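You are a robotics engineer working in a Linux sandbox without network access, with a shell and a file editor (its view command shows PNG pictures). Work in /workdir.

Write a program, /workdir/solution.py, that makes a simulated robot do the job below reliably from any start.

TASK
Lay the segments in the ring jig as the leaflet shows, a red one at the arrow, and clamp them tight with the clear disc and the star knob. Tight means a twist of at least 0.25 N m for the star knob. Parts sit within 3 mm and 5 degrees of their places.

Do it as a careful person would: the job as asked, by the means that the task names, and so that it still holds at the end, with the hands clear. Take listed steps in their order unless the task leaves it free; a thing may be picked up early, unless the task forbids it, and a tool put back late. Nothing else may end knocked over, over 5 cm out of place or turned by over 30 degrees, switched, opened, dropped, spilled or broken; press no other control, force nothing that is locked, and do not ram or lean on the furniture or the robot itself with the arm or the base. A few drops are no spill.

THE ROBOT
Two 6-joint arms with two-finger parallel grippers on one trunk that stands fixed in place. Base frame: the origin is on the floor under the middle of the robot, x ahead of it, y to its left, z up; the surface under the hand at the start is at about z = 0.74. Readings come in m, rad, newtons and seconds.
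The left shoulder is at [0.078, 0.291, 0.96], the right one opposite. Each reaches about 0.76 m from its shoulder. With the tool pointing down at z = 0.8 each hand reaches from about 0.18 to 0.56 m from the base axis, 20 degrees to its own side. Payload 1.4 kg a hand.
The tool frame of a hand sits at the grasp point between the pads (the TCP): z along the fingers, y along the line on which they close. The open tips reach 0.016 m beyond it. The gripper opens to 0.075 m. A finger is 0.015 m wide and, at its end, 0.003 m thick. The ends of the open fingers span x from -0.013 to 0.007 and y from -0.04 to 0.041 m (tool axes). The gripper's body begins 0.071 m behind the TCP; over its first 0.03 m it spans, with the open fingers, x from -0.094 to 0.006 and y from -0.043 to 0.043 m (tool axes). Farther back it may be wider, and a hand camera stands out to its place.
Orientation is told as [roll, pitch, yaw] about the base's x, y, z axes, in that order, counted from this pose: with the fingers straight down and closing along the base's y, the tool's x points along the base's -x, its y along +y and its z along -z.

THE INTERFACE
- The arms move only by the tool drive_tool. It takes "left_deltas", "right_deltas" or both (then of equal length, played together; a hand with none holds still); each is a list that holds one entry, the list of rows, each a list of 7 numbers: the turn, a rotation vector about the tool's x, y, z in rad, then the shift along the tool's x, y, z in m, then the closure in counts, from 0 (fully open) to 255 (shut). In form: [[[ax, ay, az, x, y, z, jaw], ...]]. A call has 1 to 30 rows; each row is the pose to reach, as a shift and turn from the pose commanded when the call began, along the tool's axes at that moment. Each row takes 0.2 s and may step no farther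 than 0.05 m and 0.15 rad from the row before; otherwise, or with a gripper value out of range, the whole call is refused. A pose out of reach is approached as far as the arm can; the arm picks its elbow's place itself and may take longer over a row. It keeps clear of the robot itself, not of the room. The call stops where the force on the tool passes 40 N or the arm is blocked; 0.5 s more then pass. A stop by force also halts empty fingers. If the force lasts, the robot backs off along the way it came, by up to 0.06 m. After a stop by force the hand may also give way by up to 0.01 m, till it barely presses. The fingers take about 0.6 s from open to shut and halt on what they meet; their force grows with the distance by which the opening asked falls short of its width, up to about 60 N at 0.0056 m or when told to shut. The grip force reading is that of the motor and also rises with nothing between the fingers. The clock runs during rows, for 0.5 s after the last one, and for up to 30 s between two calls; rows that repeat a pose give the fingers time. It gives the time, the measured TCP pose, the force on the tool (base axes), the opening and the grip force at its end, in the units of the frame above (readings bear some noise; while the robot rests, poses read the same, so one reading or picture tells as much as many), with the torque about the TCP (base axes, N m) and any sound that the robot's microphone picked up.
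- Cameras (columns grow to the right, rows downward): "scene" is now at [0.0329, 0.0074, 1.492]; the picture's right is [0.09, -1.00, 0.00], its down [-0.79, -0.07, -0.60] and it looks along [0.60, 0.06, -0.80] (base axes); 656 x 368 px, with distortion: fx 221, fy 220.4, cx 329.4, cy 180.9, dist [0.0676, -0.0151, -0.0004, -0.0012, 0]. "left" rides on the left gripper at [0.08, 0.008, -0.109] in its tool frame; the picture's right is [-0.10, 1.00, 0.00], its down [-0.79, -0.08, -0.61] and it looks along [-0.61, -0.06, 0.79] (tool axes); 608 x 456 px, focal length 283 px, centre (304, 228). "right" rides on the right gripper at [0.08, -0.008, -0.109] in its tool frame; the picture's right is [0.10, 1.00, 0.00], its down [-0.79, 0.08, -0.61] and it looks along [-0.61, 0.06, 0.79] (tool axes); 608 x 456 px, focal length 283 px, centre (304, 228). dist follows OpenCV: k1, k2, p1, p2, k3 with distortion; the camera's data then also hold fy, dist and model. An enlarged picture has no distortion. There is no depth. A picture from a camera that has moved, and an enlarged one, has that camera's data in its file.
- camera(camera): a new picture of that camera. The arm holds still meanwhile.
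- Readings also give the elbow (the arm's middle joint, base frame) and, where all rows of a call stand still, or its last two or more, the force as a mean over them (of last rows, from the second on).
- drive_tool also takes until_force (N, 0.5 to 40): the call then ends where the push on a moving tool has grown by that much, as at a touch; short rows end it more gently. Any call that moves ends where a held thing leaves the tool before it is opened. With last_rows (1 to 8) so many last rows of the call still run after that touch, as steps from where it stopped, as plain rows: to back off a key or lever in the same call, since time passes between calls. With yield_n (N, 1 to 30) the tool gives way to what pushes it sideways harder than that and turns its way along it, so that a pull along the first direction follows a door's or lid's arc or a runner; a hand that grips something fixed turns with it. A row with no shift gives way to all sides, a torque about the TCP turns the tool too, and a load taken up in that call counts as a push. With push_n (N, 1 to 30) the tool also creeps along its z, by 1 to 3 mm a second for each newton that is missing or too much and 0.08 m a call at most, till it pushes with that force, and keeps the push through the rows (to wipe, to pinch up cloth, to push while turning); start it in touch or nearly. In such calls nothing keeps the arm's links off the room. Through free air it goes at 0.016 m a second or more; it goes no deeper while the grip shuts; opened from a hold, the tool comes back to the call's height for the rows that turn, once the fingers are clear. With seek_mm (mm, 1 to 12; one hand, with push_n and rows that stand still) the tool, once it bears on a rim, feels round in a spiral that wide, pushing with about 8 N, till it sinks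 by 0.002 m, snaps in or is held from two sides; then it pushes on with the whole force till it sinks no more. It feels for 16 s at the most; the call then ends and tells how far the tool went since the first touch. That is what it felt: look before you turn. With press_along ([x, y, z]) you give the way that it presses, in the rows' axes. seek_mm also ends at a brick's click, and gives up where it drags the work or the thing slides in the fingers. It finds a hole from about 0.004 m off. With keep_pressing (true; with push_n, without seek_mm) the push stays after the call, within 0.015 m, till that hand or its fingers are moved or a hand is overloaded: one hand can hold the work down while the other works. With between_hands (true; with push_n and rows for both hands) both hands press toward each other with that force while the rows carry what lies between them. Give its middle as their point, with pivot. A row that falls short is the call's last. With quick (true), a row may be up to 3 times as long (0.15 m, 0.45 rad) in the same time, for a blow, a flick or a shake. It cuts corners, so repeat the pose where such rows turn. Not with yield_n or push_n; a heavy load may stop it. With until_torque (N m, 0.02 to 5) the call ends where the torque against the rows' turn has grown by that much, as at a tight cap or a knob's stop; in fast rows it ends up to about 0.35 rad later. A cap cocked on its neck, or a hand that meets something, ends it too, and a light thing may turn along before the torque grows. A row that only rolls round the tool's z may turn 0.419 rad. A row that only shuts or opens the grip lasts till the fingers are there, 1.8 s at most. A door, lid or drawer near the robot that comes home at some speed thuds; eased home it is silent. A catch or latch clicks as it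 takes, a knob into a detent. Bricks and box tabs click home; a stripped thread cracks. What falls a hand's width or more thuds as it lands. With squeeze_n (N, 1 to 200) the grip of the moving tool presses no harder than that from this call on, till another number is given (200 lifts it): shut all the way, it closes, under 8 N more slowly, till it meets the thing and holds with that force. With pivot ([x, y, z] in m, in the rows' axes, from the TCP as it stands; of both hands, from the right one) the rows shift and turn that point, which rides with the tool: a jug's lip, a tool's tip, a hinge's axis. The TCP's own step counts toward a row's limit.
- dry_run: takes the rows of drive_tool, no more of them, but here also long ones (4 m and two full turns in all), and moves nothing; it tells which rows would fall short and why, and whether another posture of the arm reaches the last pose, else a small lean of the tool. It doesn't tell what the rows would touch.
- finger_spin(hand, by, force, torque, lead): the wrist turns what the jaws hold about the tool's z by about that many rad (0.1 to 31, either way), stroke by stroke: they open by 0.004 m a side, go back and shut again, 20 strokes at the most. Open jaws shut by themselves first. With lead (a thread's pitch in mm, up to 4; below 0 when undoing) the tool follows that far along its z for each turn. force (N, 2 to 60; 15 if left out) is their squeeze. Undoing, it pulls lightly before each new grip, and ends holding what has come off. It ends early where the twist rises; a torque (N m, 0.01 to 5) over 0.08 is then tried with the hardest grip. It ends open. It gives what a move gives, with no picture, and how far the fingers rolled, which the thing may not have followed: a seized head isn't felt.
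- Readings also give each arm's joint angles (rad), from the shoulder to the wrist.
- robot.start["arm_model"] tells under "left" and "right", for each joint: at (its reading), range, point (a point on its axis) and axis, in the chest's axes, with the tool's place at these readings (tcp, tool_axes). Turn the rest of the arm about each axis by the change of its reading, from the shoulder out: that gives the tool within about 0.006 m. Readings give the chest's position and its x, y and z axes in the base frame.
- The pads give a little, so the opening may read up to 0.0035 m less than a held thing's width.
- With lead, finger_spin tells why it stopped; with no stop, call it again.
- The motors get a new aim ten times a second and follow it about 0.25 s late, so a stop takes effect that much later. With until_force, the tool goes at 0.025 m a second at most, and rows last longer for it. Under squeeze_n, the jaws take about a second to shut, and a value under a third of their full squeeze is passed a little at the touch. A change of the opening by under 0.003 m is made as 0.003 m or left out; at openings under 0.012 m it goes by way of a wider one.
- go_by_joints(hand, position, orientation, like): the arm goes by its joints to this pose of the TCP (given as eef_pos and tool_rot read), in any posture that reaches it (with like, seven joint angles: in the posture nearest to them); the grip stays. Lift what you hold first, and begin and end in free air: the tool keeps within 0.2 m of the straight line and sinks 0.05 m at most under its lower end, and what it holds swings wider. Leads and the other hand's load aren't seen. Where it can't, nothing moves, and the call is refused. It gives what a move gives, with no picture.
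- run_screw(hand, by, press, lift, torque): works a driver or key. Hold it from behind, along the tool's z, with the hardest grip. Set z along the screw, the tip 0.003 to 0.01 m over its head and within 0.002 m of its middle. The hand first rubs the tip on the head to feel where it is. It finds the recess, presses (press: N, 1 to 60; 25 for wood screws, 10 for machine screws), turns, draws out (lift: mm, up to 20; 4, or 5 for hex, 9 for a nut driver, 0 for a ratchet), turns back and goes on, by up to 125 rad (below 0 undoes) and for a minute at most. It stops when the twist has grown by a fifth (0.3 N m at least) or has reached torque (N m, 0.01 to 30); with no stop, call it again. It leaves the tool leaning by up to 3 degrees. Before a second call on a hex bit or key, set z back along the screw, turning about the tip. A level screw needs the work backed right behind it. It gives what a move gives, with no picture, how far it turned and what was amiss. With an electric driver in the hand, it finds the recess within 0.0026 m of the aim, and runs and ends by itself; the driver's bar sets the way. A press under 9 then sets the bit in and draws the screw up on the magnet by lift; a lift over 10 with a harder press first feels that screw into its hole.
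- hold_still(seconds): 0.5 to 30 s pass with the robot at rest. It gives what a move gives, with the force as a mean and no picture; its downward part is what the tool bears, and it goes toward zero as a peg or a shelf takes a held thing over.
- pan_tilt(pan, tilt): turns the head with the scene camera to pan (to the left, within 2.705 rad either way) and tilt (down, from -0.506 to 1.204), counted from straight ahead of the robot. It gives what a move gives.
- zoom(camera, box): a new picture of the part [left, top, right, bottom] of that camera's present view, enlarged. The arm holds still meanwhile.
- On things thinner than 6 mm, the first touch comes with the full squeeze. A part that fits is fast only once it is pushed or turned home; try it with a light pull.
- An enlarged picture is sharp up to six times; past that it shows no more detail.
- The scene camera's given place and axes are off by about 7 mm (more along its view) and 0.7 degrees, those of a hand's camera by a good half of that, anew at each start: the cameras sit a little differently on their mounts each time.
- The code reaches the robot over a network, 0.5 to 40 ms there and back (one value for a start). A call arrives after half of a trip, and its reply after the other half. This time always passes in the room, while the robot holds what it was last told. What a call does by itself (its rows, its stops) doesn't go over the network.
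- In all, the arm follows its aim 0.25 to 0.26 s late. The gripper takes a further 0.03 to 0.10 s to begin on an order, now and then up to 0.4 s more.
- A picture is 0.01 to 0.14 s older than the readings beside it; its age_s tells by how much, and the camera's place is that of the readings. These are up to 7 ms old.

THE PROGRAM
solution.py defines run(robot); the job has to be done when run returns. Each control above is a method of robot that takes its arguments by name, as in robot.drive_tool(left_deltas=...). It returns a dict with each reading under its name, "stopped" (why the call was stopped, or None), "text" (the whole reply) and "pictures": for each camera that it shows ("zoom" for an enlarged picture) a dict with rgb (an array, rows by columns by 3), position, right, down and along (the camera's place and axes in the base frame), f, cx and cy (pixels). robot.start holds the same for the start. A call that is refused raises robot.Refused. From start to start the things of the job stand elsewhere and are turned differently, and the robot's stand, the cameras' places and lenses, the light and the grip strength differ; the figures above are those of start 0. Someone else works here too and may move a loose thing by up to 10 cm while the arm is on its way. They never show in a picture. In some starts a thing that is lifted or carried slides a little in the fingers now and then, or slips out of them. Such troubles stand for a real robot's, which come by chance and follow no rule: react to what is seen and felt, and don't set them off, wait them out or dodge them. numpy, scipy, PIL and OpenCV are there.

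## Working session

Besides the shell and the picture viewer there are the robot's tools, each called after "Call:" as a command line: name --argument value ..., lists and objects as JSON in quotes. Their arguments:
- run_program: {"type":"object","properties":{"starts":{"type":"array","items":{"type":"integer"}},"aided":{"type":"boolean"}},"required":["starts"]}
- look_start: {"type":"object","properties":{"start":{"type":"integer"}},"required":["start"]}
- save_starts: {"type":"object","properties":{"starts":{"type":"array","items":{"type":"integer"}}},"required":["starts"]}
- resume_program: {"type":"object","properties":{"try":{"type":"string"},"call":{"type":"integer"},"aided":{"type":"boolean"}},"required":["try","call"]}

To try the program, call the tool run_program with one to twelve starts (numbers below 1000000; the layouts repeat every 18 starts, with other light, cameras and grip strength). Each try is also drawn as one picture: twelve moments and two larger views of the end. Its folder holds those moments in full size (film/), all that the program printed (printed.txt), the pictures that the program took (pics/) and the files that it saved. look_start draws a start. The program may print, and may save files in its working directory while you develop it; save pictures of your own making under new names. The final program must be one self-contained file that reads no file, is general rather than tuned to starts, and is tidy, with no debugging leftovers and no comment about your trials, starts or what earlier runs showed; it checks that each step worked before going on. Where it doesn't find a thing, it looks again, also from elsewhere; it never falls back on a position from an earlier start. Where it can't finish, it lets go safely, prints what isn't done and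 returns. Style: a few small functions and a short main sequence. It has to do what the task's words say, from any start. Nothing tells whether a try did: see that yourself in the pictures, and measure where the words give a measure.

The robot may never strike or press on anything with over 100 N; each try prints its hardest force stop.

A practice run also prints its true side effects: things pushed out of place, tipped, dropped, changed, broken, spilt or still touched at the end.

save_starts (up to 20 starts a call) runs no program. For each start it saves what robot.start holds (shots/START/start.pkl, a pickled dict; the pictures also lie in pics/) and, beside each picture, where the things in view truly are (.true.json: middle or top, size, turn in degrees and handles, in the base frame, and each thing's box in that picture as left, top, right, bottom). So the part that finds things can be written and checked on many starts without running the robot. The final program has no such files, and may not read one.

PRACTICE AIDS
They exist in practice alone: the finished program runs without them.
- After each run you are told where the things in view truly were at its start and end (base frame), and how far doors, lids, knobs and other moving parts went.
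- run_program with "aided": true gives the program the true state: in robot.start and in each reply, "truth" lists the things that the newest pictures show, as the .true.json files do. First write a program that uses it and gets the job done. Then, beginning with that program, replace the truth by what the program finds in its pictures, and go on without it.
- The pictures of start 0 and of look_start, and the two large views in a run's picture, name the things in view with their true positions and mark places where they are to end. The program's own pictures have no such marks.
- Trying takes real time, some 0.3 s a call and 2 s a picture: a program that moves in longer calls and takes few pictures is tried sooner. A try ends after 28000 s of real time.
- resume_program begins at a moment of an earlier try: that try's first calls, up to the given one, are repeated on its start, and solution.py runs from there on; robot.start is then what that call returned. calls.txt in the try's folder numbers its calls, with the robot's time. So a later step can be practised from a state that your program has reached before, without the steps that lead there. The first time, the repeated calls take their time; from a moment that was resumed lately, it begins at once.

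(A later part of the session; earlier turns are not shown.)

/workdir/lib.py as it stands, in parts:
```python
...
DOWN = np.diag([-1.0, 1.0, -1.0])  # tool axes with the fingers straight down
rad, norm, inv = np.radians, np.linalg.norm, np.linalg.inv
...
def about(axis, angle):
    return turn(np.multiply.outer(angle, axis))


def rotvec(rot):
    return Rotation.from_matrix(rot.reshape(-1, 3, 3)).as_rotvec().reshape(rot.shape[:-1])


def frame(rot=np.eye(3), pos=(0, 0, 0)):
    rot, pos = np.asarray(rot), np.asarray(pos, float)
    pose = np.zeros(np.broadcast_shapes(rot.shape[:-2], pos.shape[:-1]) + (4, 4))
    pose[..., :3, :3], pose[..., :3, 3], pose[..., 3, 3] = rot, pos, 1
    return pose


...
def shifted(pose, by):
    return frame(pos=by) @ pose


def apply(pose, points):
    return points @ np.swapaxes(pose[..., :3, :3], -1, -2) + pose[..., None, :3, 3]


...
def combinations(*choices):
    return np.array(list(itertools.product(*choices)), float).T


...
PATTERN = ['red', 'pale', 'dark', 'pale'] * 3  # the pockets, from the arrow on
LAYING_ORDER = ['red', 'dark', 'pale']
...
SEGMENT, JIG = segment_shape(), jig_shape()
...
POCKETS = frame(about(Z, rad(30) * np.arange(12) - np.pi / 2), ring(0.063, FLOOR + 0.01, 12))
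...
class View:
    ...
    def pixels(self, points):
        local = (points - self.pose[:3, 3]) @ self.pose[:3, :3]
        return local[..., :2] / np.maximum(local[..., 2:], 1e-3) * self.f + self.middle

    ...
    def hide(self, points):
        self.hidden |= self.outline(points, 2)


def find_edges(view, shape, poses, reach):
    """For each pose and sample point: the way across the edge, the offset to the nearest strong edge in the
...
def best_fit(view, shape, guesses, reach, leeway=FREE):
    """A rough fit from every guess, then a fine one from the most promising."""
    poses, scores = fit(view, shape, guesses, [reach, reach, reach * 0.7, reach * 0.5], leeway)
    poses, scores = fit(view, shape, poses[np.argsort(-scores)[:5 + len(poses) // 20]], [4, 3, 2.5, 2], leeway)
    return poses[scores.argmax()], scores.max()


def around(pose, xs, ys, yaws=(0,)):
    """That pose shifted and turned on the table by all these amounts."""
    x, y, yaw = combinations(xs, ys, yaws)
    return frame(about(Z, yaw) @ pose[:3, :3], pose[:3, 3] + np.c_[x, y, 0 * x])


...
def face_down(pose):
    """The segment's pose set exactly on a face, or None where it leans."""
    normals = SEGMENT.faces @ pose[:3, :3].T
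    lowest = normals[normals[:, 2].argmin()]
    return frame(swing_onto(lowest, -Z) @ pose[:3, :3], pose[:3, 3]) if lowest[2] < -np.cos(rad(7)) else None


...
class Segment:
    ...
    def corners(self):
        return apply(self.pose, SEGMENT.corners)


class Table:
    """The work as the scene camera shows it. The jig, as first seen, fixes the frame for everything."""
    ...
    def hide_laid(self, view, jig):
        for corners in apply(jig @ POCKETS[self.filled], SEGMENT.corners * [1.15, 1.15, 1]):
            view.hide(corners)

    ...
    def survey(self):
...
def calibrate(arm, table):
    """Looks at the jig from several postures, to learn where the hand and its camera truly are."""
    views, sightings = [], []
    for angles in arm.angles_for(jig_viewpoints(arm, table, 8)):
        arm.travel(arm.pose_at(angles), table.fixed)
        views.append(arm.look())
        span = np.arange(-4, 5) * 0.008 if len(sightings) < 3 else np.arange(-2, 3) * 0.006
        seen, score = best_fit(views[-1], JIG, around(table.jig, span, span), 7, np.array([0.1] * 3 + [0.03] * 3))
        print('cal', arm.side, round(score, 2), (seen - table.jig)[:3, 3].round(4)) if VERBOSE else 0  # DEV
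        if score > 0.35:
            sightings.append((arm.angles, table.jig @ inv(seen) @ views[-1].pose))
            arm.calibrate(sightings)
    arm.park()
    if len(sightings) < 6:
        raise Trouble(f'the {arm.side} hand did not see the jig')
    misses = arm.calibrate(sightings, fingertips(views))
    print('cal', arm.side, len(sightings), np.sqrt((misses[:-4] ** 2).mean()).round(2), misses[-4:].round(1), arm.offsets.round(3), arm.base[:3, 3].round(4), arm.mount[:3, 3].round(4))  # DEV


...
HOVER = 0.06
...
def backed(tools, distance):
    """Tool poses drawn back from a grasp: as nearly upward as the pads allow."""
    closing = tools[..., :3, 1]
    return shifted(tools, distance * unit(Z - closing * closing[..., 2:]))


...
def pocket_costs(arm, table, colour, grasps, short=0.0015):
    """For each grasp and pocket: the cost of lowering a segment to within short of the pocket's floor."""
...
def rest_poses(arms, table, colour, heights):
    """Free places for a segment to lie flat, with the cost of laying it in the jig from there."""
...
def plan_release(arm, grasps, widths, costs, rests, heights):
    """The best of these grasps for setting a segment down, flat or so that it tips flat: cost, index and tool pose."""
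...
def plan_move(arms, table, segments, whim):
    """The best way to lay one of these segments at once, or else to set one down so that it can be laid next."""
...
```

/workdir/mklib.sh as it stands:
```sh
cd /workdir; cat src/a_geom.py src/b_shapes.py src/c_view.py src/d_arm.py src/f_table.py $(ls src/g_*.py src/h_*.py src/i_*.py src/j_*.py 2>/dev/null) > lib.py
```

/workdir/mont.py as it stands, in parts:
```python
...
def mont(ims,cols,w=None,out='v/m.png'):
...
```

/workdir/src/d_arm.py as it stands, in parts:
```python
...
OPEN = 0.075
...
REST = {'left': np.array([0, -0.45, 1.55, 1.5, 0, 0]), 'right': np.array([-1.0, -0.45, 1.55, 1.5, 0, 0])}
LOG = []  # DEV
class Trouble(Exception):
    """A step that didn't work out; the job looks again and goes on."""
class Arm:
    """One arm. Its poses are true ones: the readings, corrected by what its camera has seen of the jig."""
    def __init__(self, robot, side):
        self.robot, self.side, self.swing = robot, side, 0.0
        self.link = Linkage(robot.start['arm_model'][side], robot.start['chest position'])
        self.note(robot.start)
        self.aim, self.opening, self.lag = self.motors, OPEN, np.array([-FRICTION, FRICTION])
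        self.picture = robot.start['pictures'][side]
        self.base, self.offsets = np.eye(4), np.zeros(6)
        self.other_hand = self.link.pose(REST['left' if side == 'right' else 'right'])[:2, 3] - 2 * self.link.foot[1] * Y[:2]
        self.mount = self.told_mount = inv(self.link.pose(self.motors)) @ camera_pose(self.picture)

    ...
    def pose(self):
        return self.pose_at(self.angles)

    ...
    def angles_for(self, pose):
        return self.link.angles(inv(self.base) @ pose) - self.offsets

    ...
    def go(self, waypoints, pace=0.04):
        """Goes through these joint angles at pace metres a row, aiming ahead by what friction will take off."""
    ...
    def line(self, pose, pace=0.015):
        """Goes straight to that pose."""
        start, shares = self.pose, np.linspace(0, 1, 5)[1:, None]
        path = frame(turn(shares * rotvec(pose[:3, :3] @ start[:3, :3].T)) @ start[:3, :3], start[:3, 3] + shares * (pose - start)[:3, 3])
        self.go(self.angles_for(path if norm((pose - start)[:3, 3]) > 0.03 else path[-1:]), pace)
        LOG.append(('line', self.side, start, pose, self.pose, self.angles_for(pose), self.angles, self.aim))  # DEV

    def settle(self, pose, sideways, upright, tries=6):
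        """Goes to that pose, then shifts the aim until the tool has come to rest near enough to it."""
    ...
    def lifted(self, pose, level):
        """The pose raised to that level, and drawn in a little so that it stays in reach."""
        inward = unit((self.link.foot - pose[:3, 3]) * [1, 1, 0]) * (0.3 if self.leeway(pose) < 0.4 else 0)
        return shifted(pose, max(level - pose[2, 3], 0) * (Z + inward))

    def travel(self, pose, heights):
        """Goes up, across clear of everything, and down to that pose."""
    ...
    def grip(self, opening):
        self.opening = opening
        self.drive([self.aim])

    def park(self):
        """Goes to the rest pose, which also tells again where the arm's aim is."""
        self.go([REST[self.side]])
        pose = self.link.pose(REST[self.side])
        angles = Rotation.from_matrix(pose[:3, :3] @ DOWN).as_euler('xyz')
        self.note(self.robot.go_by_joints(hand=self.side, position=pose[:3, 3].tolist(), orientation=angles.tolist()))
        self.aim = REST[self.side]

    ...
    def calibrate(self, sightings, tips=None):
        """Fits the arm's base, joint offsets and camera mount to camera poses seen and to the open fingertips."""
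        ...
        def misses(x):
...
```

```bash
cd /workdir && cat src/h_plan.py && cat t21.py offline.py devlog.txt exp_scene.txt
```

```text
# ---------------------------------------------------------------- choosing grasps and places

HOVER = 0.06
NEVER = 100.0  # the cost of what can't be done


def segment_grasps():
    """Tool poses in a segment's frame, the width that each spans, and a cost for how poorly it holds."""
    kinds = [(Y, 0.030, 0.0, (0.011, 0, 0.01), 0.2, 0.0), (Z, 0.020, 0.001, (0.014, 0.014, 0), 0.11, 0.0),
             (X, 0.038, 0.013, (0, 0.002, 0.01), 0.35, 1.2)]
    found = []
    for closing, width, outward, face, least, extra in kinds:
        sign, angle, shift, depth = combinations((1, -1), rad(np.arange(0, 360, 7.5)), (-0.007, -0.0035, 0, 0.0035),
                                                 (-0.005, -0.002, 0.0015, 0.005))
        y, z = np.outer(sign, closing), about(closing, angle) @ np.roll(closing, 1)
        poses = frame(np.stack([np.cross(y, z), y, z], -1), outward * Y) @ frame(pos=np.c_[-shift, 0 * shift, depth - 0.016])
        patch = apply(inv(poses), np.unique(combinations(*[np.linspace(-1, 1, 12)] * 3).T * face, axis=0) + outward * Y)
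        share = ((patch[..., 2] < 0.016) & (patch[..., 0] < 0.007) & (patch[..., 0] > patch[..., 2] - 0.02)).mean(1)
        cost = extra - 0.6 * np.log(share + 0.01) + 30 * abs(shift + 0.002)
        found.append([part[share > least] for part in (poses, np.full(len(poses), width), cost)])
    return [np.concatenate(parts) for parts in zip(*found)]


GRASPS, WIDTHS, GRASP_COSTS = segment_grasps()


def backed(tools, distance):
    """Tool poses drawn back from a grasp: as nearly upward as the pads allow."""
    closing = tools[..., :3, 1]
    return shifted(tools, distance * unit(Z - closing * closing[..., 2:]))


def strain(arm, tools, rise=HOVER):
    """A cost for leaning and for nearing the arm's limits, at these poses and above them."""
    leeway = np.minimum(arm.leeway(tools), arm.leeway(backed(tools, rise)))
    lean = np.arccos(np.clip(-tools[..., 2, 2], -1, 1))
    return np.where((leeway > 0) & (lean < rad(60)), 1.5 * lean ** 2 + np.exp(-abs(leeway) / 0.12), NEVER)


def pick_costs(arm, segment, heights):
    """For each grasp: the cost of taking this segment by it, and the room to leave beside each pad."""
    tools = segment.pose @ GRASPS
    costs, rooms = GRASP_COSTS + strain(arm, tools), np.zeros(len(GRASPS))
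    for width in np.unique(WIDTHS):
        left = np.nonzero((costs < NEVER) & (WIDTHS == width))[0]
        for room in (0, 0.0035, 0.006, 0.009):
            path = np.array([backed(tools[left], back) for back in (0, 0.012, 0.03)])
            left = left[heights.clearance(path, width + 2 * room).min(0) > 0.002]
            rooms[left] = room
    return np.where(rooms > 0, costs + 150 * (0.009 - rooms), NEVER), rooms


def pocket_costs(arm, table, colour, grasps, short=0.0015):
    """For each grasp and pocket: the cost of lowering a segment to within short of the pocket's floor."""
    tools = shifted(table.pockets, short * Z) @ grasps[:, None]
    costs = strain(arm, tools, 0.03) + 2 * (1 - abs(grasps[:, None, 2, 2]))
    costs[abs(grasps[:, 1, 1]) < 0.95] = NEVER
    costs[:, [i for i in range(12) if PATTERN[i] != colour or i in table.filled]] = NEVER
    open_to = costs < NEVER
    room = np.minimum(*(table.heights().clearance(tools[open_to], opening) for opening in (0.030, 0.038)))
    costs[open_to] += NEVER * (room < 0)
    return costs


def upright(pose):
    """A segment is alike on both sides: this is its pose with z upward."""
    return pose if pose[2, 2] > 0 else pose @ frame(DOWN)


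def rest_poses(arms, table, colour, heights):
    """Free places for a segment to lie flat, with the cost of laying it in the jig from there."""
    spots = combinations(np.arange(0.29, 0.56, 0.015), np.arange(-0.2, 0.2, 0.015), [0]).T
    levels = heights.under(spots[:, None] + np.concatenate([ring(r, 0, 40) for r in np.arange(0, 0.05, 0.008)]))
    spots[:, 2] = levels[:, 0] + 0.01
    spots = spots[(np.ptp(levels, axis=1) < 0.001) & (levels[:, 0] < TABLE + BOARD + 0.001)]
    spots = spots[np.argsort(norm(spots[:, :2] - [0.34, 0], axis=1))[:40:5]]
    poses = frame(about(Z, rad(np.arange(0, 360, 15))), spots[:, None])
    costs = np.full(poses.shape[:2], NEVER)
    plain = GRASPS[(GRASPS[:, 2, 2] < -0.999) & (WIDTHS == 0.03) & (norm(GRASPS[:, :3, 3] - 0.0145 * Z, axis=1) < 0.004)]
    for arm in arms:
        laying = pocket_costs(arm, table, colour, plain).min(1)
        costs = np.minimum(costs, (strain(arm, poses[:, :, None] @ plain) + laying).min(-1))
    costs = np.max([np.roll(costs, step, 1) for step in (-1, 0, 1)], 0) + 2 * norm(spots[:, None, :2] - [0.34, 0], axis=-1)
    return poses.reshape(-1, 4, 4), np.minimum(costs.ravel(), 10)


def plan_release(arm, grasps, widths, costs, rests, heights):
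    """The best of these grasps for setting a segment down, flat or so that it tips flat: cost, index and tool pose."""
    index, flip, tip = combinations(range(len(grasps)), (0, 1), rad([0, 12, 24, 32, 40]))
    index = index.astype(int)
    tools = frame(about(Y, np.pi * flip)) @ grasps[index]
    tools = frame(turn(unit(np.cross(tools[:, :3, 2], -Z)) * tip[:, None])) @ tools
    lowest = apply(tools @ inv(grasps[index]), SEGMENT.corners)[..., 2].min(1)
    tools = shifted(tools, np.outer(-0.01 - lowest, Z))
    lean = np.arccos(np.clip(-tools[:, 2, 2], -1, 1))
    costs = costs[index] + 2 * tip + lean ** 2 + NEVER * (lean > rad(60))
    for width in np.unique(widths):
        these = np.nonzero((widths[index] == width) & (costs < NEVER))[0]
        costs[these] += NEVER * (Heights().clearance(shifted(tools[these], [0.5, 0, TABLE + 0.01]), width + 0.01) < 0.002)
    best = np.argsort(costs)[:30]
    tools = rests[0][:, None] @ tools[best]
    costs = costs[best] + rests[1][:, None] + strain(arm, tools)
    for place, way in zip(*np.unravel_index(np.argsort(costs, None)[:400], costs.shape)):
        path = np.array([backed(tools[place, way], back) for back in (0, 0.03)])
        if costs[place, way] < NEVER and heights.clearance(path, widths[index[best[way]]] + 0.01).min() > 0.001:
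            return costs[place, way], index[best[way]], tools[place, way]
    return NEVER, None, None


Move = collections.namedtuple('Move', 'cost arm segment grasp width room pocket')


def plan_move(arms, table, segments, whim):
    """The best way to lay one of these segments at once, or else to set one down so that it can be laid next."""
    picks, moves = [], []
    for segment in segments:
        segment.pose = upright(segment.pose)
        heights = table.heights(without=segment)
        for arm in arms:
            costs, rooms = pick_costs(arm, segment, heights)
            able = np.nonzero(costs < NEVER)[0]
            if len(able):
                picks.append((arm, segment, heights, able, costs[able] + whim * np.random.rand(len(able)), rooms[able]))
    for arm, segment, _, able, costs, rooms in picks:
        totals = costs[:, None] + pocket_costs(arm, table, segment.colour, GRASPS[able])
        i, pocket = np.unravel_index(totals.argmin(), totals.shape)
        moves.append(Move(totals.min(), arm, segment, GRASPS[able[i]], WIDTHS[able[i]], rooms[i], pocket))
    if min([move.cost for move in moves], default=NEVER) > 2.5:
        for arm, segment, heights, able, costs, rooms in picks:
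            rests = rest_poses(arms, table, segment.colour, heights)
            cost, i, _ = plan_release(arm, GRASPS[able], WIDTHS[able], costs, rests, heights)
            if cost < NEVER:
                moves.append(Move(cost + 1.5, arm, segment, GRASPS[able[i]], WIDTHS[able[i]], rooms[i], None))
    return min((move for move in moves if move.cost < NEVER), key=lambda move: move.cost, default=None)
from offline import *
import time,sys
np.set_printoptions(precision=3,suppress=True,linewidth=190)
print(len(GRASPS))
start=pickle.load(open('shots/0/start.pkl','rb'))
class R: start=start
for s in map(int,sys.argv[1:]):
    d=pickle.load(open(f'runs/010_start{s}/data.pkl','rb')); r=FakeRobot(d)
    T=Table(r); T.survey(); arms=[Arm(R,x) for x in('left','right')]; out=[]; t0=time.time()
    for step in range(30):
        left=[c for c in LAYING_ORDER if any(g.colour==c for g in T.loose)]
        if not left: break
        m=plan_move(arms,T,[g for g in T.loose if g.colour==left[0]],0)
        if m is None: out.append(f'STUCK {[g.pose[:3,3] for g in T.loose if g.colour==left[0]]}'); break
        tool=m.segment.pose@m.grasp; lean=np.degrees(np.arccos(-tool[2,2]))
        o=f'{m.segment.colour[0]}{m.arm.side[0].upper()} c{m.cost:.1f} w{m.width*1e3:.0f} r{m.room*1e3:.0f} l{lean:.0f} '
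        if m.pocket is not None:
            T.loose.remove(m.segment); T.filled.append(m.pocket); T.fixed.add(apply(T.pockets[m.pocket],SEGMENT.corners)); o+=f'>{m.pocket}'
        else:
            H=T.heights(m.segment); c,i,tool=plan_release(m.arm,m.grasp[None],np.array([m.width]),np.zeros(1),rest_poses(arms,T,m.segment.colour,H),H)
            p=upright(tool@inv(m.grasp)); tip=np.degrees(np.arccos(min(p[2,2],1))); p=frame(swing_onto(p[:3,2],Z)@p[:3,:3],[*p[:2,3],H.under(p[:3,3])+.01]); m.segment.pose=p
            o+=f'> rest{p[:2,3].round(2)} tip{tip:.0f} l{np.degrees(np.arccos(-tool[2,2])):.0f}'
        out.append(o)
    print(s,len(out),f'{time.time()-t0:.0f}s',' | '.join(out))
from lib import *
import pickle
class FakeRobot:
    def __init__(s,d): s.d=d; s.whole=View(d['whole'],camera_pose(d['whole'])); s.n=0
    def pan_tilt(s,**k): pass
    def camera(s,**k): return {'pictures':{'scene':s.d['whole']}}
    def zoom(s,camera,box):
        s.n+=1
        p=s.whole.ground(np.reshape(box,(2,2)).mean(0),TABLE+.02)
        if (box[2]-box[0])/s.whole.f>.8: return {'pictures':{'zoom':s.d['wide']}}
        def off(t):
            v=View(t,camera_pose(t)); return (abs(v.pixels(p)-[328,184])-[328,184]).max()
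        return {'pictures':{'zoom':min(s.d['tiles'],key=off)}}
def draw(v,poses,shape=SEGMENT,k=2,im=None,col=(0,255,0)):
    if im is None: im=cv2.resize(v.rgb[...,::-1],None,fx=k,fy=k,interpolation=cv2.INTER_CUBIC)
    for p in np.reshape(poses,(-1,4,4)):
        _,_,_,_,seen=find_edges(v,shape,p[None],2.5)
        for u in v.pixels(apply(p,shape.points))[seen[0]>0]: cv2.circle(im,tuple((((u+.5)*k-.5)*8).astype(int).tolist()),8,col,-1,cv2.LINE_AA,3)
    return im
def crop(v,pose,shape=SEGMENT,r=45,k=2,text=''):
    im=draw(v,pose,shape,k); u=v.pixels(pose[:3,3])*k
    c=cv2.getRectSubPix(im,(2*r*k,2*r*k),tuple(u.tolist())); cv2.putText(c,text,(3,14),0,.5,(255,0,255),1); return c
class Logged:
    """dev only: records every call"""
    def __init__(s, robot):
        s._r = robot; s.start = robot.start; s.Refused = robot.Refused; s.log = [('start', {}, robot.start)]
    def __getattr__(s, name):
        f = getattr(s._r, name)
        def g(**k):
            r = f(**k); s.log.append((name, k, r)); return r
        return g
    def save(s):
        import pickle
        pickle.dump(s.log, open('log.pkl', 'wb'))

class Head:
    def __init__(self, robot):
        self.robot, self.fix = robot, np.eye(4)
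        robot.pan_tilt(pan=-0.15, tilt=1.0)
        self.picture = robot.camera(camera='scene')['pictures']['scene']

    def look(self, point, span):
        whole = View(self.picture, self.fix @ camera_pose(self.picture))
        width = whole.f * span / ((point - whole.pose[:3, 3]) @ whole.pose[:3, 2])
        box = zoom_box(whole.pixels(point), width, whole.rgb.shape[1::-1])
        picture = self.robot.zoom(camera='scene', box=box)['pictures']['zoom']
        return picture

def run(robot):
    import pickle
    robot = Logged(robot)
    arms = [Arm(robot, s) for s in ('left', 'right')]
    for a in arms: a.park(); print((a.angles - a.aim).round(3), a.pose[:3, 3].round(3), end=' ')
    head = Head(robot)
    truth = robot.log[-1][2]['truth']
    y = [t for t in truth if t['name'] == 'ring jig'][0]['centre'][1]
    out = {'truth': truth, 'whole': head.picture, 'wide': head.look(np.array([.46, y, TABLE]), 1.25), 'tiles': []}
    for x, dy in ((.49, 0), (.40, .2), (.57, .2), (.40, .36), (.57, .36), (.47, -.27)):
        out['tiles'].append(head.look(np.array([x, y + dy, TABLE + .02]), .42))
    pickle.dump(out, open('data.pkl', 'wb'))
```

Call:
look_start --start 7

```text
t: 0.0
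left_eef_pos: [0.309, 0.2397, 0.9724]
left_tool_rot: [-0.009, 0.014, -0.002]
left_ft_force: [0.4, 0.0, 0.3]
left_wrist_torque: [-0.01, 0.01, 0.01]
left_grip_width: 0.0751
left_gripper_force: 0.1
left_joint angles: [0.195, 0.113, 0.0, 1.738, 1.302, 1.559, 0.194]
left_elbow: [0.109, 0.29, 1.2219]
right_eef_pos: [0.2639, -0.0786, 0.9924]
right_tool_rot: [-0.004, -0.014, 0.003]
right_ft_force: [-0.1, 0.2, -0.3]
right_wrist_torque: [0.0, 0.0, 0.01]
right_grip_width: 0.0751
right_gripper_force: 0.1
right_joint angles: [0.737, 0.225, 0.0, 1.522, 1.386, 1.583, 0.731]
right_elbow: [0.118, -0.247, 1.217]
chest position: [0.0, -0.0, 0.9601]
chest axes: [[1.0, -0.0004, 0.0], [0.0004, 1.0, 0.0], [0.0, 0.0, 1.0]]
head pan, tilt: [-0.164, 1.021]
pictures: runs/011_start7/pics/000_scene.png, runs/011_start7/pics/000_right.png, runs/011_start7/pics/000_left.png
```

```bash
cd /workdir && ls runs runs/010_start32 runs/009_start1 && cat mont.py && python3 - <<'E'
import pickle
d=pickle.load(open('runs/010_start32/data.pkl','rb'))
for t in d['truth']: print(t)
E
```

```text
runs:
002_start1
003_start0
004_start1
004_start12
004_start14
004_start2
004_start6
005_start0
006_start7
007_start7
008_start7
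009_start1
009_start12
009_start14
009_start6
010_start19
010_start20
010_start21
010_start24
010_start28
010_start32
010_start33
010_start35
011_start7

runs/009_start1:
calls.txt
data.pkl
film
film.png
log.pkl
pics
printed.txt
solution.py

runs/010_start32:
calls.txt
data.pkl
film
film.png
pics
printed.txt
solution.py
import sys,cv2,numpy as np
def mont(ims,cols,w=None,out='v/m.png'):
    ims=[cv2.imread(i) if isinstance(i,str) else i for i in ims]
    w=w or ims[0].shape[1]
    ims=[cv2.resize(i,(w,int(i.shape[0]*w/i.shape[1])),interpolation=cv2.INTER_AREA if w<i.shape[1] else cv2.INTER_CUBIC) for i in ims]
    h=max(i.shape[0] for i in ims)
    rows=(len(ims)+cols-1)//cols
    M=np.zeros((rows*h,cols*w,3),np.uint8)
    for k,i in enumerate(ims): M[k//cols*h:k//cols*h+i.shape[0],k%cols*w:k%cols*w+w]=i
    cv2.imwrite(out,M)
if __name__=='__main__':
    mont(sys.argv[3:],int(sys.argv[1]),int(sys.argv[2]))
{'name': 'ring jig', 'centre': [0.48, -0.24, 0.775], 'size': [0.2, 0.2, 0.071], 'yaw': -90.0, 'tilt': 0, 'foot_top_z': [0.74, 0.811]}
{'name': 'red wood segment', 'centre': [0.483, -0.014, 0.768], 'size': [0.038, 0.03, 0.02], 'yaw': -98.0, 'tilt': 0, 'foot_top_z': [0.758, 0.778]}
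{'name': 'pale wood segment', 'centre': [0.422, 0.116, 0.768], 'size': [0.038, 0.03, 0.02], 'yaw': -88.0, 'tilt': 0, 'foot_top_z': [0.758, 0.778]}
{'name': 'dark wood segment', 'centre': [0.551, 0.047, 0.768], 'size': [0.038, 0.03, 0.02], 'yaw': -92.0, 'tilt': 0, 'foot_top_z': [0.758, 0.778]}
{'name': 'pale wood segment', 'centre': [0.359, -0.105, 0.754], 'size': [0.038, 0.03, 0.02], 'yaw': -80.0, 'tilt': 90, 'foot_top_z': [0.732, 0.776]}
{'name': 'red wood segment', 'centre': [0.365, 0.081, 0.754], 'size': [0.038, 0.03, 0.02], 'yaw': -104.0, 'tilt': 90, 'foot_top_z': [0.732, 0.776]}
{'name': 'pale wood segment', 'centre': [0.624, -0.038, 0.758], 'size': [0.038, 0.03, 0.02], 'yaw': -107.0, 'tilt': 131, 'foot_top_z': [0.74, 0.776]}
{'name': 'dark wood segment', 'centre': [0.512, 0.122, 0.768], 'size': [0.038, 0.03, 0.02], 'yaw': 72.0, 'tilt': 0, 'foot_top_z': [0.758, 0.778]}
{'name': 'pale wood segment', 'centre': [0.463, -0.079, 0.768], 'size': [0.038, 0.03, 0.02], 'yaw': 76.0, 'tilt': 0, 'foot_top_z': [0.758, 0.778]}
{'name': 'red wood segment', 'centre': [0.546, -0.081, 0.768], 'size': [0.038, 0.03, 0.02], 'yaw': -85.0, 'tilt': 0, 'foot_top_z': [0.758, 0.778]}
{'name': 'pale wood segment', 'centre': [0.486, 0.05, 0.768], 'size': [0.038, 0.03, 0.02], 'yaw': -95.0, 'tilt': 0, 'foot_top_z': [0.758, 0.778]}
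{'name': 'dark wood segment', 'centre': [0.437, 0.003, 0.768], 'size': [0.038, 0.03, 0.02], 'yaw': 96.0, 'tilt': 0, 'foot_top_z': [0.758, 0.778]}
{'name': 'pale wood segment', 'centre': [0.578, 0.163, 0.755], 'size': [0.038, 0.03, 0.02], 'yaw': -107.0, 'tilt': 90, 'foot_top_z': [0.74, 0.77]}
{'name': 'press disc', 'centre': [0.495, -0.544, 0.769], 'size': [0.156, 0.156, 0.022], 'yaw': -89.0, 'tilt': 0, 'foot_top_z': [0.758, 0.78]}
{'name': 'star knob', 'centre': [0.415, -0.387, 0.769], 'size': [0.042, 0.042, 0.023], 'yaw': 61.0, 'tilt': 0, 'foot_top_z': [0.758, 0.781]}
```

View /workdir/runs/011_start7/pics/000_scene.png

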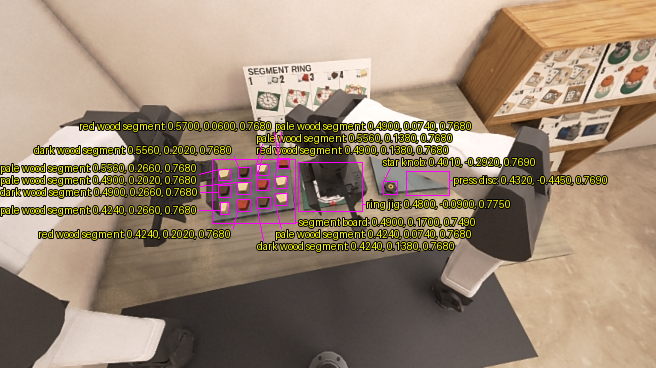

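```bash
cd /workdir && python3 - <<'E'
import pickle,cv2
from mont import mont
d=pickle.load(open('runs/010_start32/data.pkl','rb'))
mont([d['wide']['rgb'][...,::-1]]+[t['rgb'][...,::-1] for t in d['tiles'][2:3]+d['tiles'][5:]]+[d['tiles'][0]['rgb'][...,::-1]],2,800)
E
```

```text
(no output)
```

View /workdir/v/m.png

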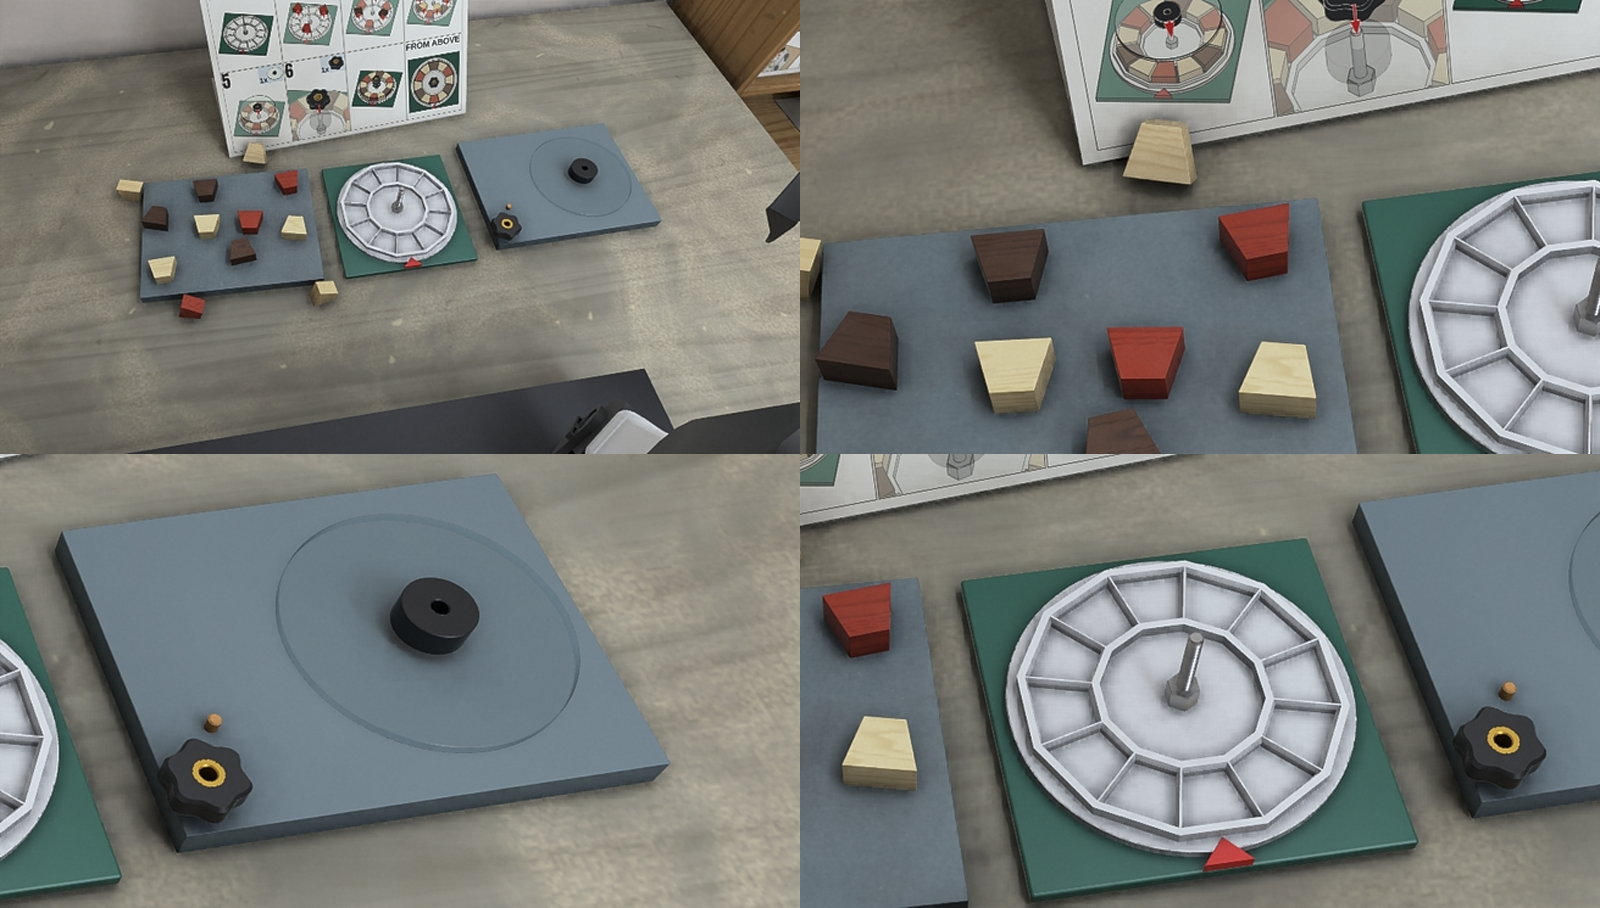

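```bash
cd /workdir && cat > src/i_act.py <<'E'


# ---------------------------------------------------------------- taking and laying segments

SEARCH = np.arange(-2, 3) * 0.005
SLIGHTLY = np.array([0.1, 0.1, 0.1, 0.02, 0.02, 0.02])


def angle_between(pose, other):
    return norm(rotvec(pose[:3, :3].T @ other[:3, :3]))


def close_on(arm, tool, width, room):
    """Lowers the fingers round a thing of that width, shuts them and lifts it."""
    arm.opening = width + 2 * room
    arm.settle(backed(tool, 0.028), 0.001 + room / 5, 0.004)
    arm.settle(tool, 0.003, 0.0012, tries=2)
    arm.grip(0)
    dev('grip', arm, f'width {arm.width:.4f} miss {((arm.pose - tool)[:3, 3] * 1e3).round(1)}')  # DEV
    if not -0.005 < arm.width - width < 0.003:
        let_go(arm, width + 2 * room)
        raise Trouble('the fingers did not close on it as they should')
    arm.line(backed(tool, 0.04))


def let_go(arm, opening):
    arm.grip(opening)
    arm.held = None
    arm.line(backed(arm.pose, 0.04))


def take(table, move):
    """Finds the segment again from close above it, and picks it up."""
    arm, segment = move.arm, move.segment
    arm.opening = OPEN
    arm.travel(backed(segment.pose @ move.grasp, HOVER), table.heights())
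    view = arm.look(segment.pose[:3, 3], 0.2)
    seen, score = best_fit(view, SEGMENT, around(segment.pose, SEARCH, SEARCH), 8)
    dev('take', arm, f'{score:.2f} off {((seen - segment.pose)[:3, 3] * 1e3).round(1)} {np.degrees(angle_between(seen, segment.pose)):.1f}deg', view, (SEGMENT, seen))  # DEV
    if score < 0.42:
        table.loose.remove(segment)
        raise Trouble('the segment is not where it was')
    if angle_between(seen, segment.pose) > rad(12) or abs(seen[2, 3] - segment.pose[2, 3]) > 0.008:
        segment.pose = seen
        raise Trouble('the segment lies otherwise than it seemed')
    seen = seen if face_down(seen) is None else face_down(seen)
    table.loose.remove(segment)
    close_on(arm, seen @ move.grasp, move.width, move.room)
    arm.held = Segment(segment.colour, inv(move.grasp))


def check_hold(arm, view):
    """Finds where the held segment sits between the fingers, and hides it from other fits."""
    expected = arm.pose @ arm.held.pose
    x, z, slew = combinations((-0.004, 0, 0.004), (-0.004, 0, 0.004), (-0.25, 0, 0.25))
    guesses = arm.pose @ frame(pos=np.c_[x, 0 * x, z] + arm.held.pose[:3, 3]) @ frame(about(Y, slew) @ arm.held.pose[:3, :3])
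    seen, score = best_fit(view, SEGMENT, guesses, 8)
    dev('hold', arm, f'{score:.2f} moved {((inv(arm.pose) @ seen - arm.held.pose)[:3, 3] * 1e3).round(1)} {np.degrees(angle_between(seen, expected)):.1f}deg', view, (SEGMENT, seen))  # DEV
    if score < 0.4:
        raise Trouble('the held segment is not to be made out')
    arm.held.pose = inv(arm.pose) @ seen
    view.hide(apply(seen, SEGMENT.corners))


def sight_jig(arm, table, view, jig):
    """Where the jig is for this hand in this posture."""
    table.hide_laid(view, jig)
    seen, score = best_fit(view, JIG, around(jig, SEARCH[1:4], SEARCH[1:4]), 8, SLIGHTLY)
    dev('jig', arm, f'{score:.2f} off {((seen - jig)[:3, 3] * 1e3).round(1)} {np.degrees(angle_between(seen, jig)):.1f}deg', view, (JIG, seen))  # DEV
    if score < 0.3:
        raise Trouble('the jig is not where it was')
    return seen


def lay(arm, table, pocket):
    """Brings the held segment over its pocket by sight, lowers it, and lets go once it is down in it."""
    def tool_at(height):
        return jig @ shifted(POCKETS[pocket] @ frame(pos=0.0005 * Y), height * Z) @ inv(arm.held.pose)

    def miss():
        return apply(inv(jig @ POCKETS[pocket]) @ arm.pose @ arm.held.pose, SEGMENT.corners[4:]) - SEGMENT.corners[4:]

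    def look():
        view = arm.look(arm.pose[:3, 3], 0.2)
        check_hold(arm, view)
        return sight_jig(arm, table, view, jig)

    jig = table.jig
    arm.travel(tool_at(0.032), table.heights())
    jig = look()
    for attempt in range(5):
        arm.settle(tool_at(0.012), 0.001, 0.002)
        jig = look()
        arm.settle(tool_at(0.011), 0.0007, 0.002)
        dev('above', arm, f'{(miss().mean(0) * 1e3).round(1)}')  # DEV
        arm.line(tool_at(-0.001), 0.005)
        dev('down', arm, f'{(miss().mean(0) * 1e3).round(1)}')  # DEV
        jig = look()
        dev('seen', arm, f'{(miss().mean(0) * 1e3).round(1)} top {miss()[:, 2].max() * 1e3:.1f}')  # DEV
        if miss()[:, 2].max() < 0.0045:
            return let_go(arm, 0.038)
    raise Trouble('the segment does not go into its pocket')


def set_down(arms, arm, table):
    """Puts the held segment on a free place, turned so that it can be laid from there."""
    heights, width = table.heights(), np.array([arm.width + 0.002])
    rests = rest_poses(arms, table, arm.held.colour, heights)
    _, _, tool = plan_release(arm, inv(arm.held.pose)[None], width, np.zeros(1), rests, heights)
    if tool is None:
        raise Trouble('there is no place to put the segment')
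    arm.travel(backed(tool, 0.03), heights)
    arm.settle(tool, 0.01, 0.001, tries=3)
    let_go(arm, width[0] + 0.01)


def place(arms, arm, table):
    """Lays the held segment if this grasp allows it, else sets it down."""
    check_hold(arm, arm.look(arm.pose[:3, 3], 0.2))
    arm.held.pose = arm.held.pose @ frame(DOWN if arm.held.pose[2, 2] > 0 else np.eye(3))
    costs = pocket_costs(arm, table, arm.held.colour, inv(arm.held.pose)[None], 0.003)[0]
    dev('place', arm, f'{costs.argmin()} {costs.min():.2f}')  # DEV
    if costs.min() < 3:
        lay(arm, table, costs.argmin())
    else:
        set_down(arms, arm, table)
E
cat > src/j_main.py <<'E'


def withdraw(arms):
    for arm in arms:
        if abs(arm.aim - REST[arm.side]).max() > 0.001:
            arm.go([arm.angles_for(arm.lifted(arm.pose, 0.9))])
            arm.park()


def run(robot):
    robot = dev_start(robot)  # DEV
    arms = [Arm(robot, side) for side in ('left', 'right')]
    for arm in arms:
        arm.park()
    table = Table(robot)
    table.survey()
    for arm in arms:
        calibrate(arm, table)
    troubles = 0
    for _ in range(STEPS):
        try:
            withdraw(arms)
            table.survey()
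            dev('survey', None, f'filled {table.filled} loose {"".join(s.colour[0] for s in table.loose)}')  # DEV
            wanted = [c for c in LAYING_ORDER if any(PATTERN[i] == c and i not in table.filled for i in range(12))]
            if not wanted:
                break
            holding = [arm for arm in arms if arm.held]
            if not holding:
                move = plan_move(arms, table, [s for s in table.loose if s.colour == wanted[0]], 0.3 * troubles)
                if move is None:
                    raise Trouble('no segment can be taken')
                dev('move', move.arm, f'{move.segment.colour} at {move.segment.pose[:3, 3].round(3)} cost {move.cost:.1f} w {move.width} room {move.room} pocket {move.pocket}')  # DEV
                take(table, move)
                holding = [move.arm]
            place(arms, holding[0], table)
            troubles = 0
        except Trouble as trouble:
            troubles += 1
            print('TROUBLE', trouble)
            if troubles > 3:
                break
    withdraw(arms)
E
cat > dev_tail.txt <<'E'


# ---- dev harness
VERBOSE = True
STEPS = 30
_dev = {'n': 0}
class Logged:
    def __init__(s, robot):
        s._r = robot; s.start = robot.start; s.Refused = robot.Refused; s.calls = 0; s.last = robot.start; s.truth = None
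    def __getattr__(s, name):
        f = getattr(s._r, name)
        def g(**k):
            r = f(**k); s.calls += 1; s.last = r
            if r.get('truth'): s.truth = r['truth']
            return r
        return g
def dev_start(robot):
    np.set_printoptions(suppress=True, linewidth=200)
    _dev['robot'] = Logged(robot); _dev['file'] = open('dev.txt', 'w'); _dev['views'] = []
    return _dev['robot']
def dev(tag, arm, text, view=None, *marks):
    r = _dev['robot']; name = ''
    if view is not None:
        _dev['n'] += 1; name = f"d{_dev['n']:03d}_{tag}.jpg"
        im = cv2.resize(view.rgb[..., ::-1], None, fx=1.5, fy=1.5, interpolation=cv2.INTER_CUBIC)
        for shape, poses in marks:
            for p in np.reshape(poses, (-1, 4, 4)):
                seen = find_edges(view, shape, p[None], 2.5)[4]
                for u in view.pixels(apply(p, shape.points))[seen[0] > 0]:
                    cv2.circle(im, tuple((((u + .5) * 1.5 - .5) * 8).astype(int).tolist()), 10, (0, 255, 0), -1, cv2.LINE_AA, 3)
        cv2.putText(im, f'{name} {text}', (3, 16), 0, .55, (255, 0, 255), 1)
        cv2.imwrite(name, im, [cv2.IMWRITE_JPEG_QUALITY, 85])
        _dev['views'].append(dict(name=name, rgb=view.rgb, f=view.f, middle=view.middle, pose=view.pose, hidden=np.packbits(view.hidden), marks=[m[1] for m in marks], tool=arm.pose if arm else None, truth=r.truth))
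    print(f"[{r.calls} {r.last.get('t', 0):.0f}s] {tag} {arm.side[0] if arm else ''} {text} {name}", file=_dev['file'], flush=True)
_run = run
def run(robot):
    import pickle, traceback
    try:
        _run(robot)
    except Exception:
        traceback.print_exc()
        print(traceback.format_exc()[-1500:])
    pickle.dump({'LOG': LOG, 'views': _dev['views'] if KEEP else []}, open('dev.pkl', 'wb'))
KEEP = True
E
cat > mk.sh <<'E'
cd /workdir; sh mklib.sh; cat lib.py dev_tail.txt > solution.py
for s in "$@"; do echo "$s" >> solution.py; done
python3 -c "import ast;ast.parse(open('solution.py').read())"
E
python3 - <<'E'
import re
p='/workdir/src/d_arm.py'; s=open(p).read()
s=s.replace("self.robot, self.side, self.swing = robot, side, 0.0","self.robot, self.side, self.swing, self.held = robot, side, 0.0, None")
open(p,'w').write(s)
p='/workdir/src/g_cal.py'; s=open(p).read()
s=s.replace("print('cal', arm.side, round(score, 2), (seen - table.jig)[:3, 3].round(4)) if VERBOSE else 0  # DEV","dev('cal', arm, f'{score:.2f} {(seen - table.jig)[:3, 3].round(4)}', views[-1], (JIG, seen))  # DEV")
s=s.replace("print('cal', arm.side, len(sightings), np.sqrt((misses[:-4] ** 2).mean()).round(2), misses[-4:].round(1), arm.offsets.round(3), arm.base[:3, 3].round(4), arm.mount[:3, 3].round(4))  # DEV","dev('calibrated', arm, str([len(sightings), np.sqrt((misses[:-4] ** 2).mean()).round(2), misses[-4:].round(1), arm.offsets.round(3), arm.base[:3, 3].round(4), arm.mount[:3, 3].round(4)]))  # DEV")
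open(p,'w').write(s)
E
sh mk.sh "STEPS=3"
```

```text
(no output)
```

Call:
run_program --starts '[7]' --aided true

```text
start 7: the program ran to its end; ended at 290 s after 277 calls; force stops 0; side effects: sr padauk4 is still touched; picture: runs/012_start7/film.png
truly, at the start (base frame, m): ring jig middle [0.48, -0.09, 0.775], turned -90.0 degrees; red wood segment middle [0.49, 0.138, 0.768], turned -96.0 degrees; pale wood segment middle [0.424, 0.266, 0.768], turned -86.0 degrees; dark wood segment middle [0.556, 0.202, 0.768], turned -90.0 degrees; pale wood segment middle [0.424, 0.074, 0.768], turned -83.0 degrees; red wood segment middle [0.424, 0.202, 0.768], turned -93.0 degrees; pale wood segment middle [0.556, 0.138, 0.768], turned -96.0 degrees; dark wood segment middle [0.49, 0.266, 0.768], turned -86.0 degrees; pale wood segment middle [0.49, 0.074, 0.768], turned -90.0 degrees; red wood segment middle [0.57, 0.06, 0.768], turned 83.0 degrees; pale wood segment middle [0.49, 0.202, 0.768], turned -93.0 degrees; dark wood segment middle [0.424, 0.138, 0.768], turned -96.0 degrees; pale wood segment middle [0.556, 0.266, 0.768], turned -86.0 degrees; press disc middle [0.432, -0.445, 0.769], turned -122.0 degrees; star knob middle [0.401, -0.292, 0.769], turned -117.0 degrees; segment board middle [0.49, 0.17, 0.749], turned -90.0 degrees
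truly, at the end (base frame, m): ring jig middle [0.48, -0.09, 0.775], turned -90.0 degrees; red wood segment middle [0.49, 0.138, 0.768], turned -96.0 degrees; pale wood segment middle [0.424, 0.266, 0.768], turned -86.0 degrees; dark wood segment middle [0.556, 0.202, 0.768], turned -90.0 degrees; pale wood segment middle [0.424, 0.074, 0.768], turned -83.0 degrees; red wood segment middle [0.169, -0.489, 1.079], turned -53.0 degrees; pale wood segment middle [0.556, 0.138, 0.768], turned -96.0 degrees; dark wood segment middle [0.49, 0.266, 0.768], turned -86.0 degrees; pale wood segment middle [0.49, 0.074, 0.768], turned -90.0 degrees; red wood segment middle [0.57, 0.06, 0.768], turned 83.0 degrees; pale wood segment middle [0.49, 0.202, 0.768], turned -93.0 degrees; dark wood segment middle [0.424, 0.138, 0.768], turned -96.0 degrees; pale wood segment middle [0.556, 0.266, 0.768], turned -86.0 degrees; press disc middle [0.432, -0.445, 0.769], turned -122.0 degrees; star knob middle [0.401, -0.292, 0.769], turned -117.0 degrees; segment board middle [0.49, 0.17, 0.749], turned -90.0 degrees
TROUBLE the segment does not go into its pocket
TROUBLE the segment does not go into its pocket
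```

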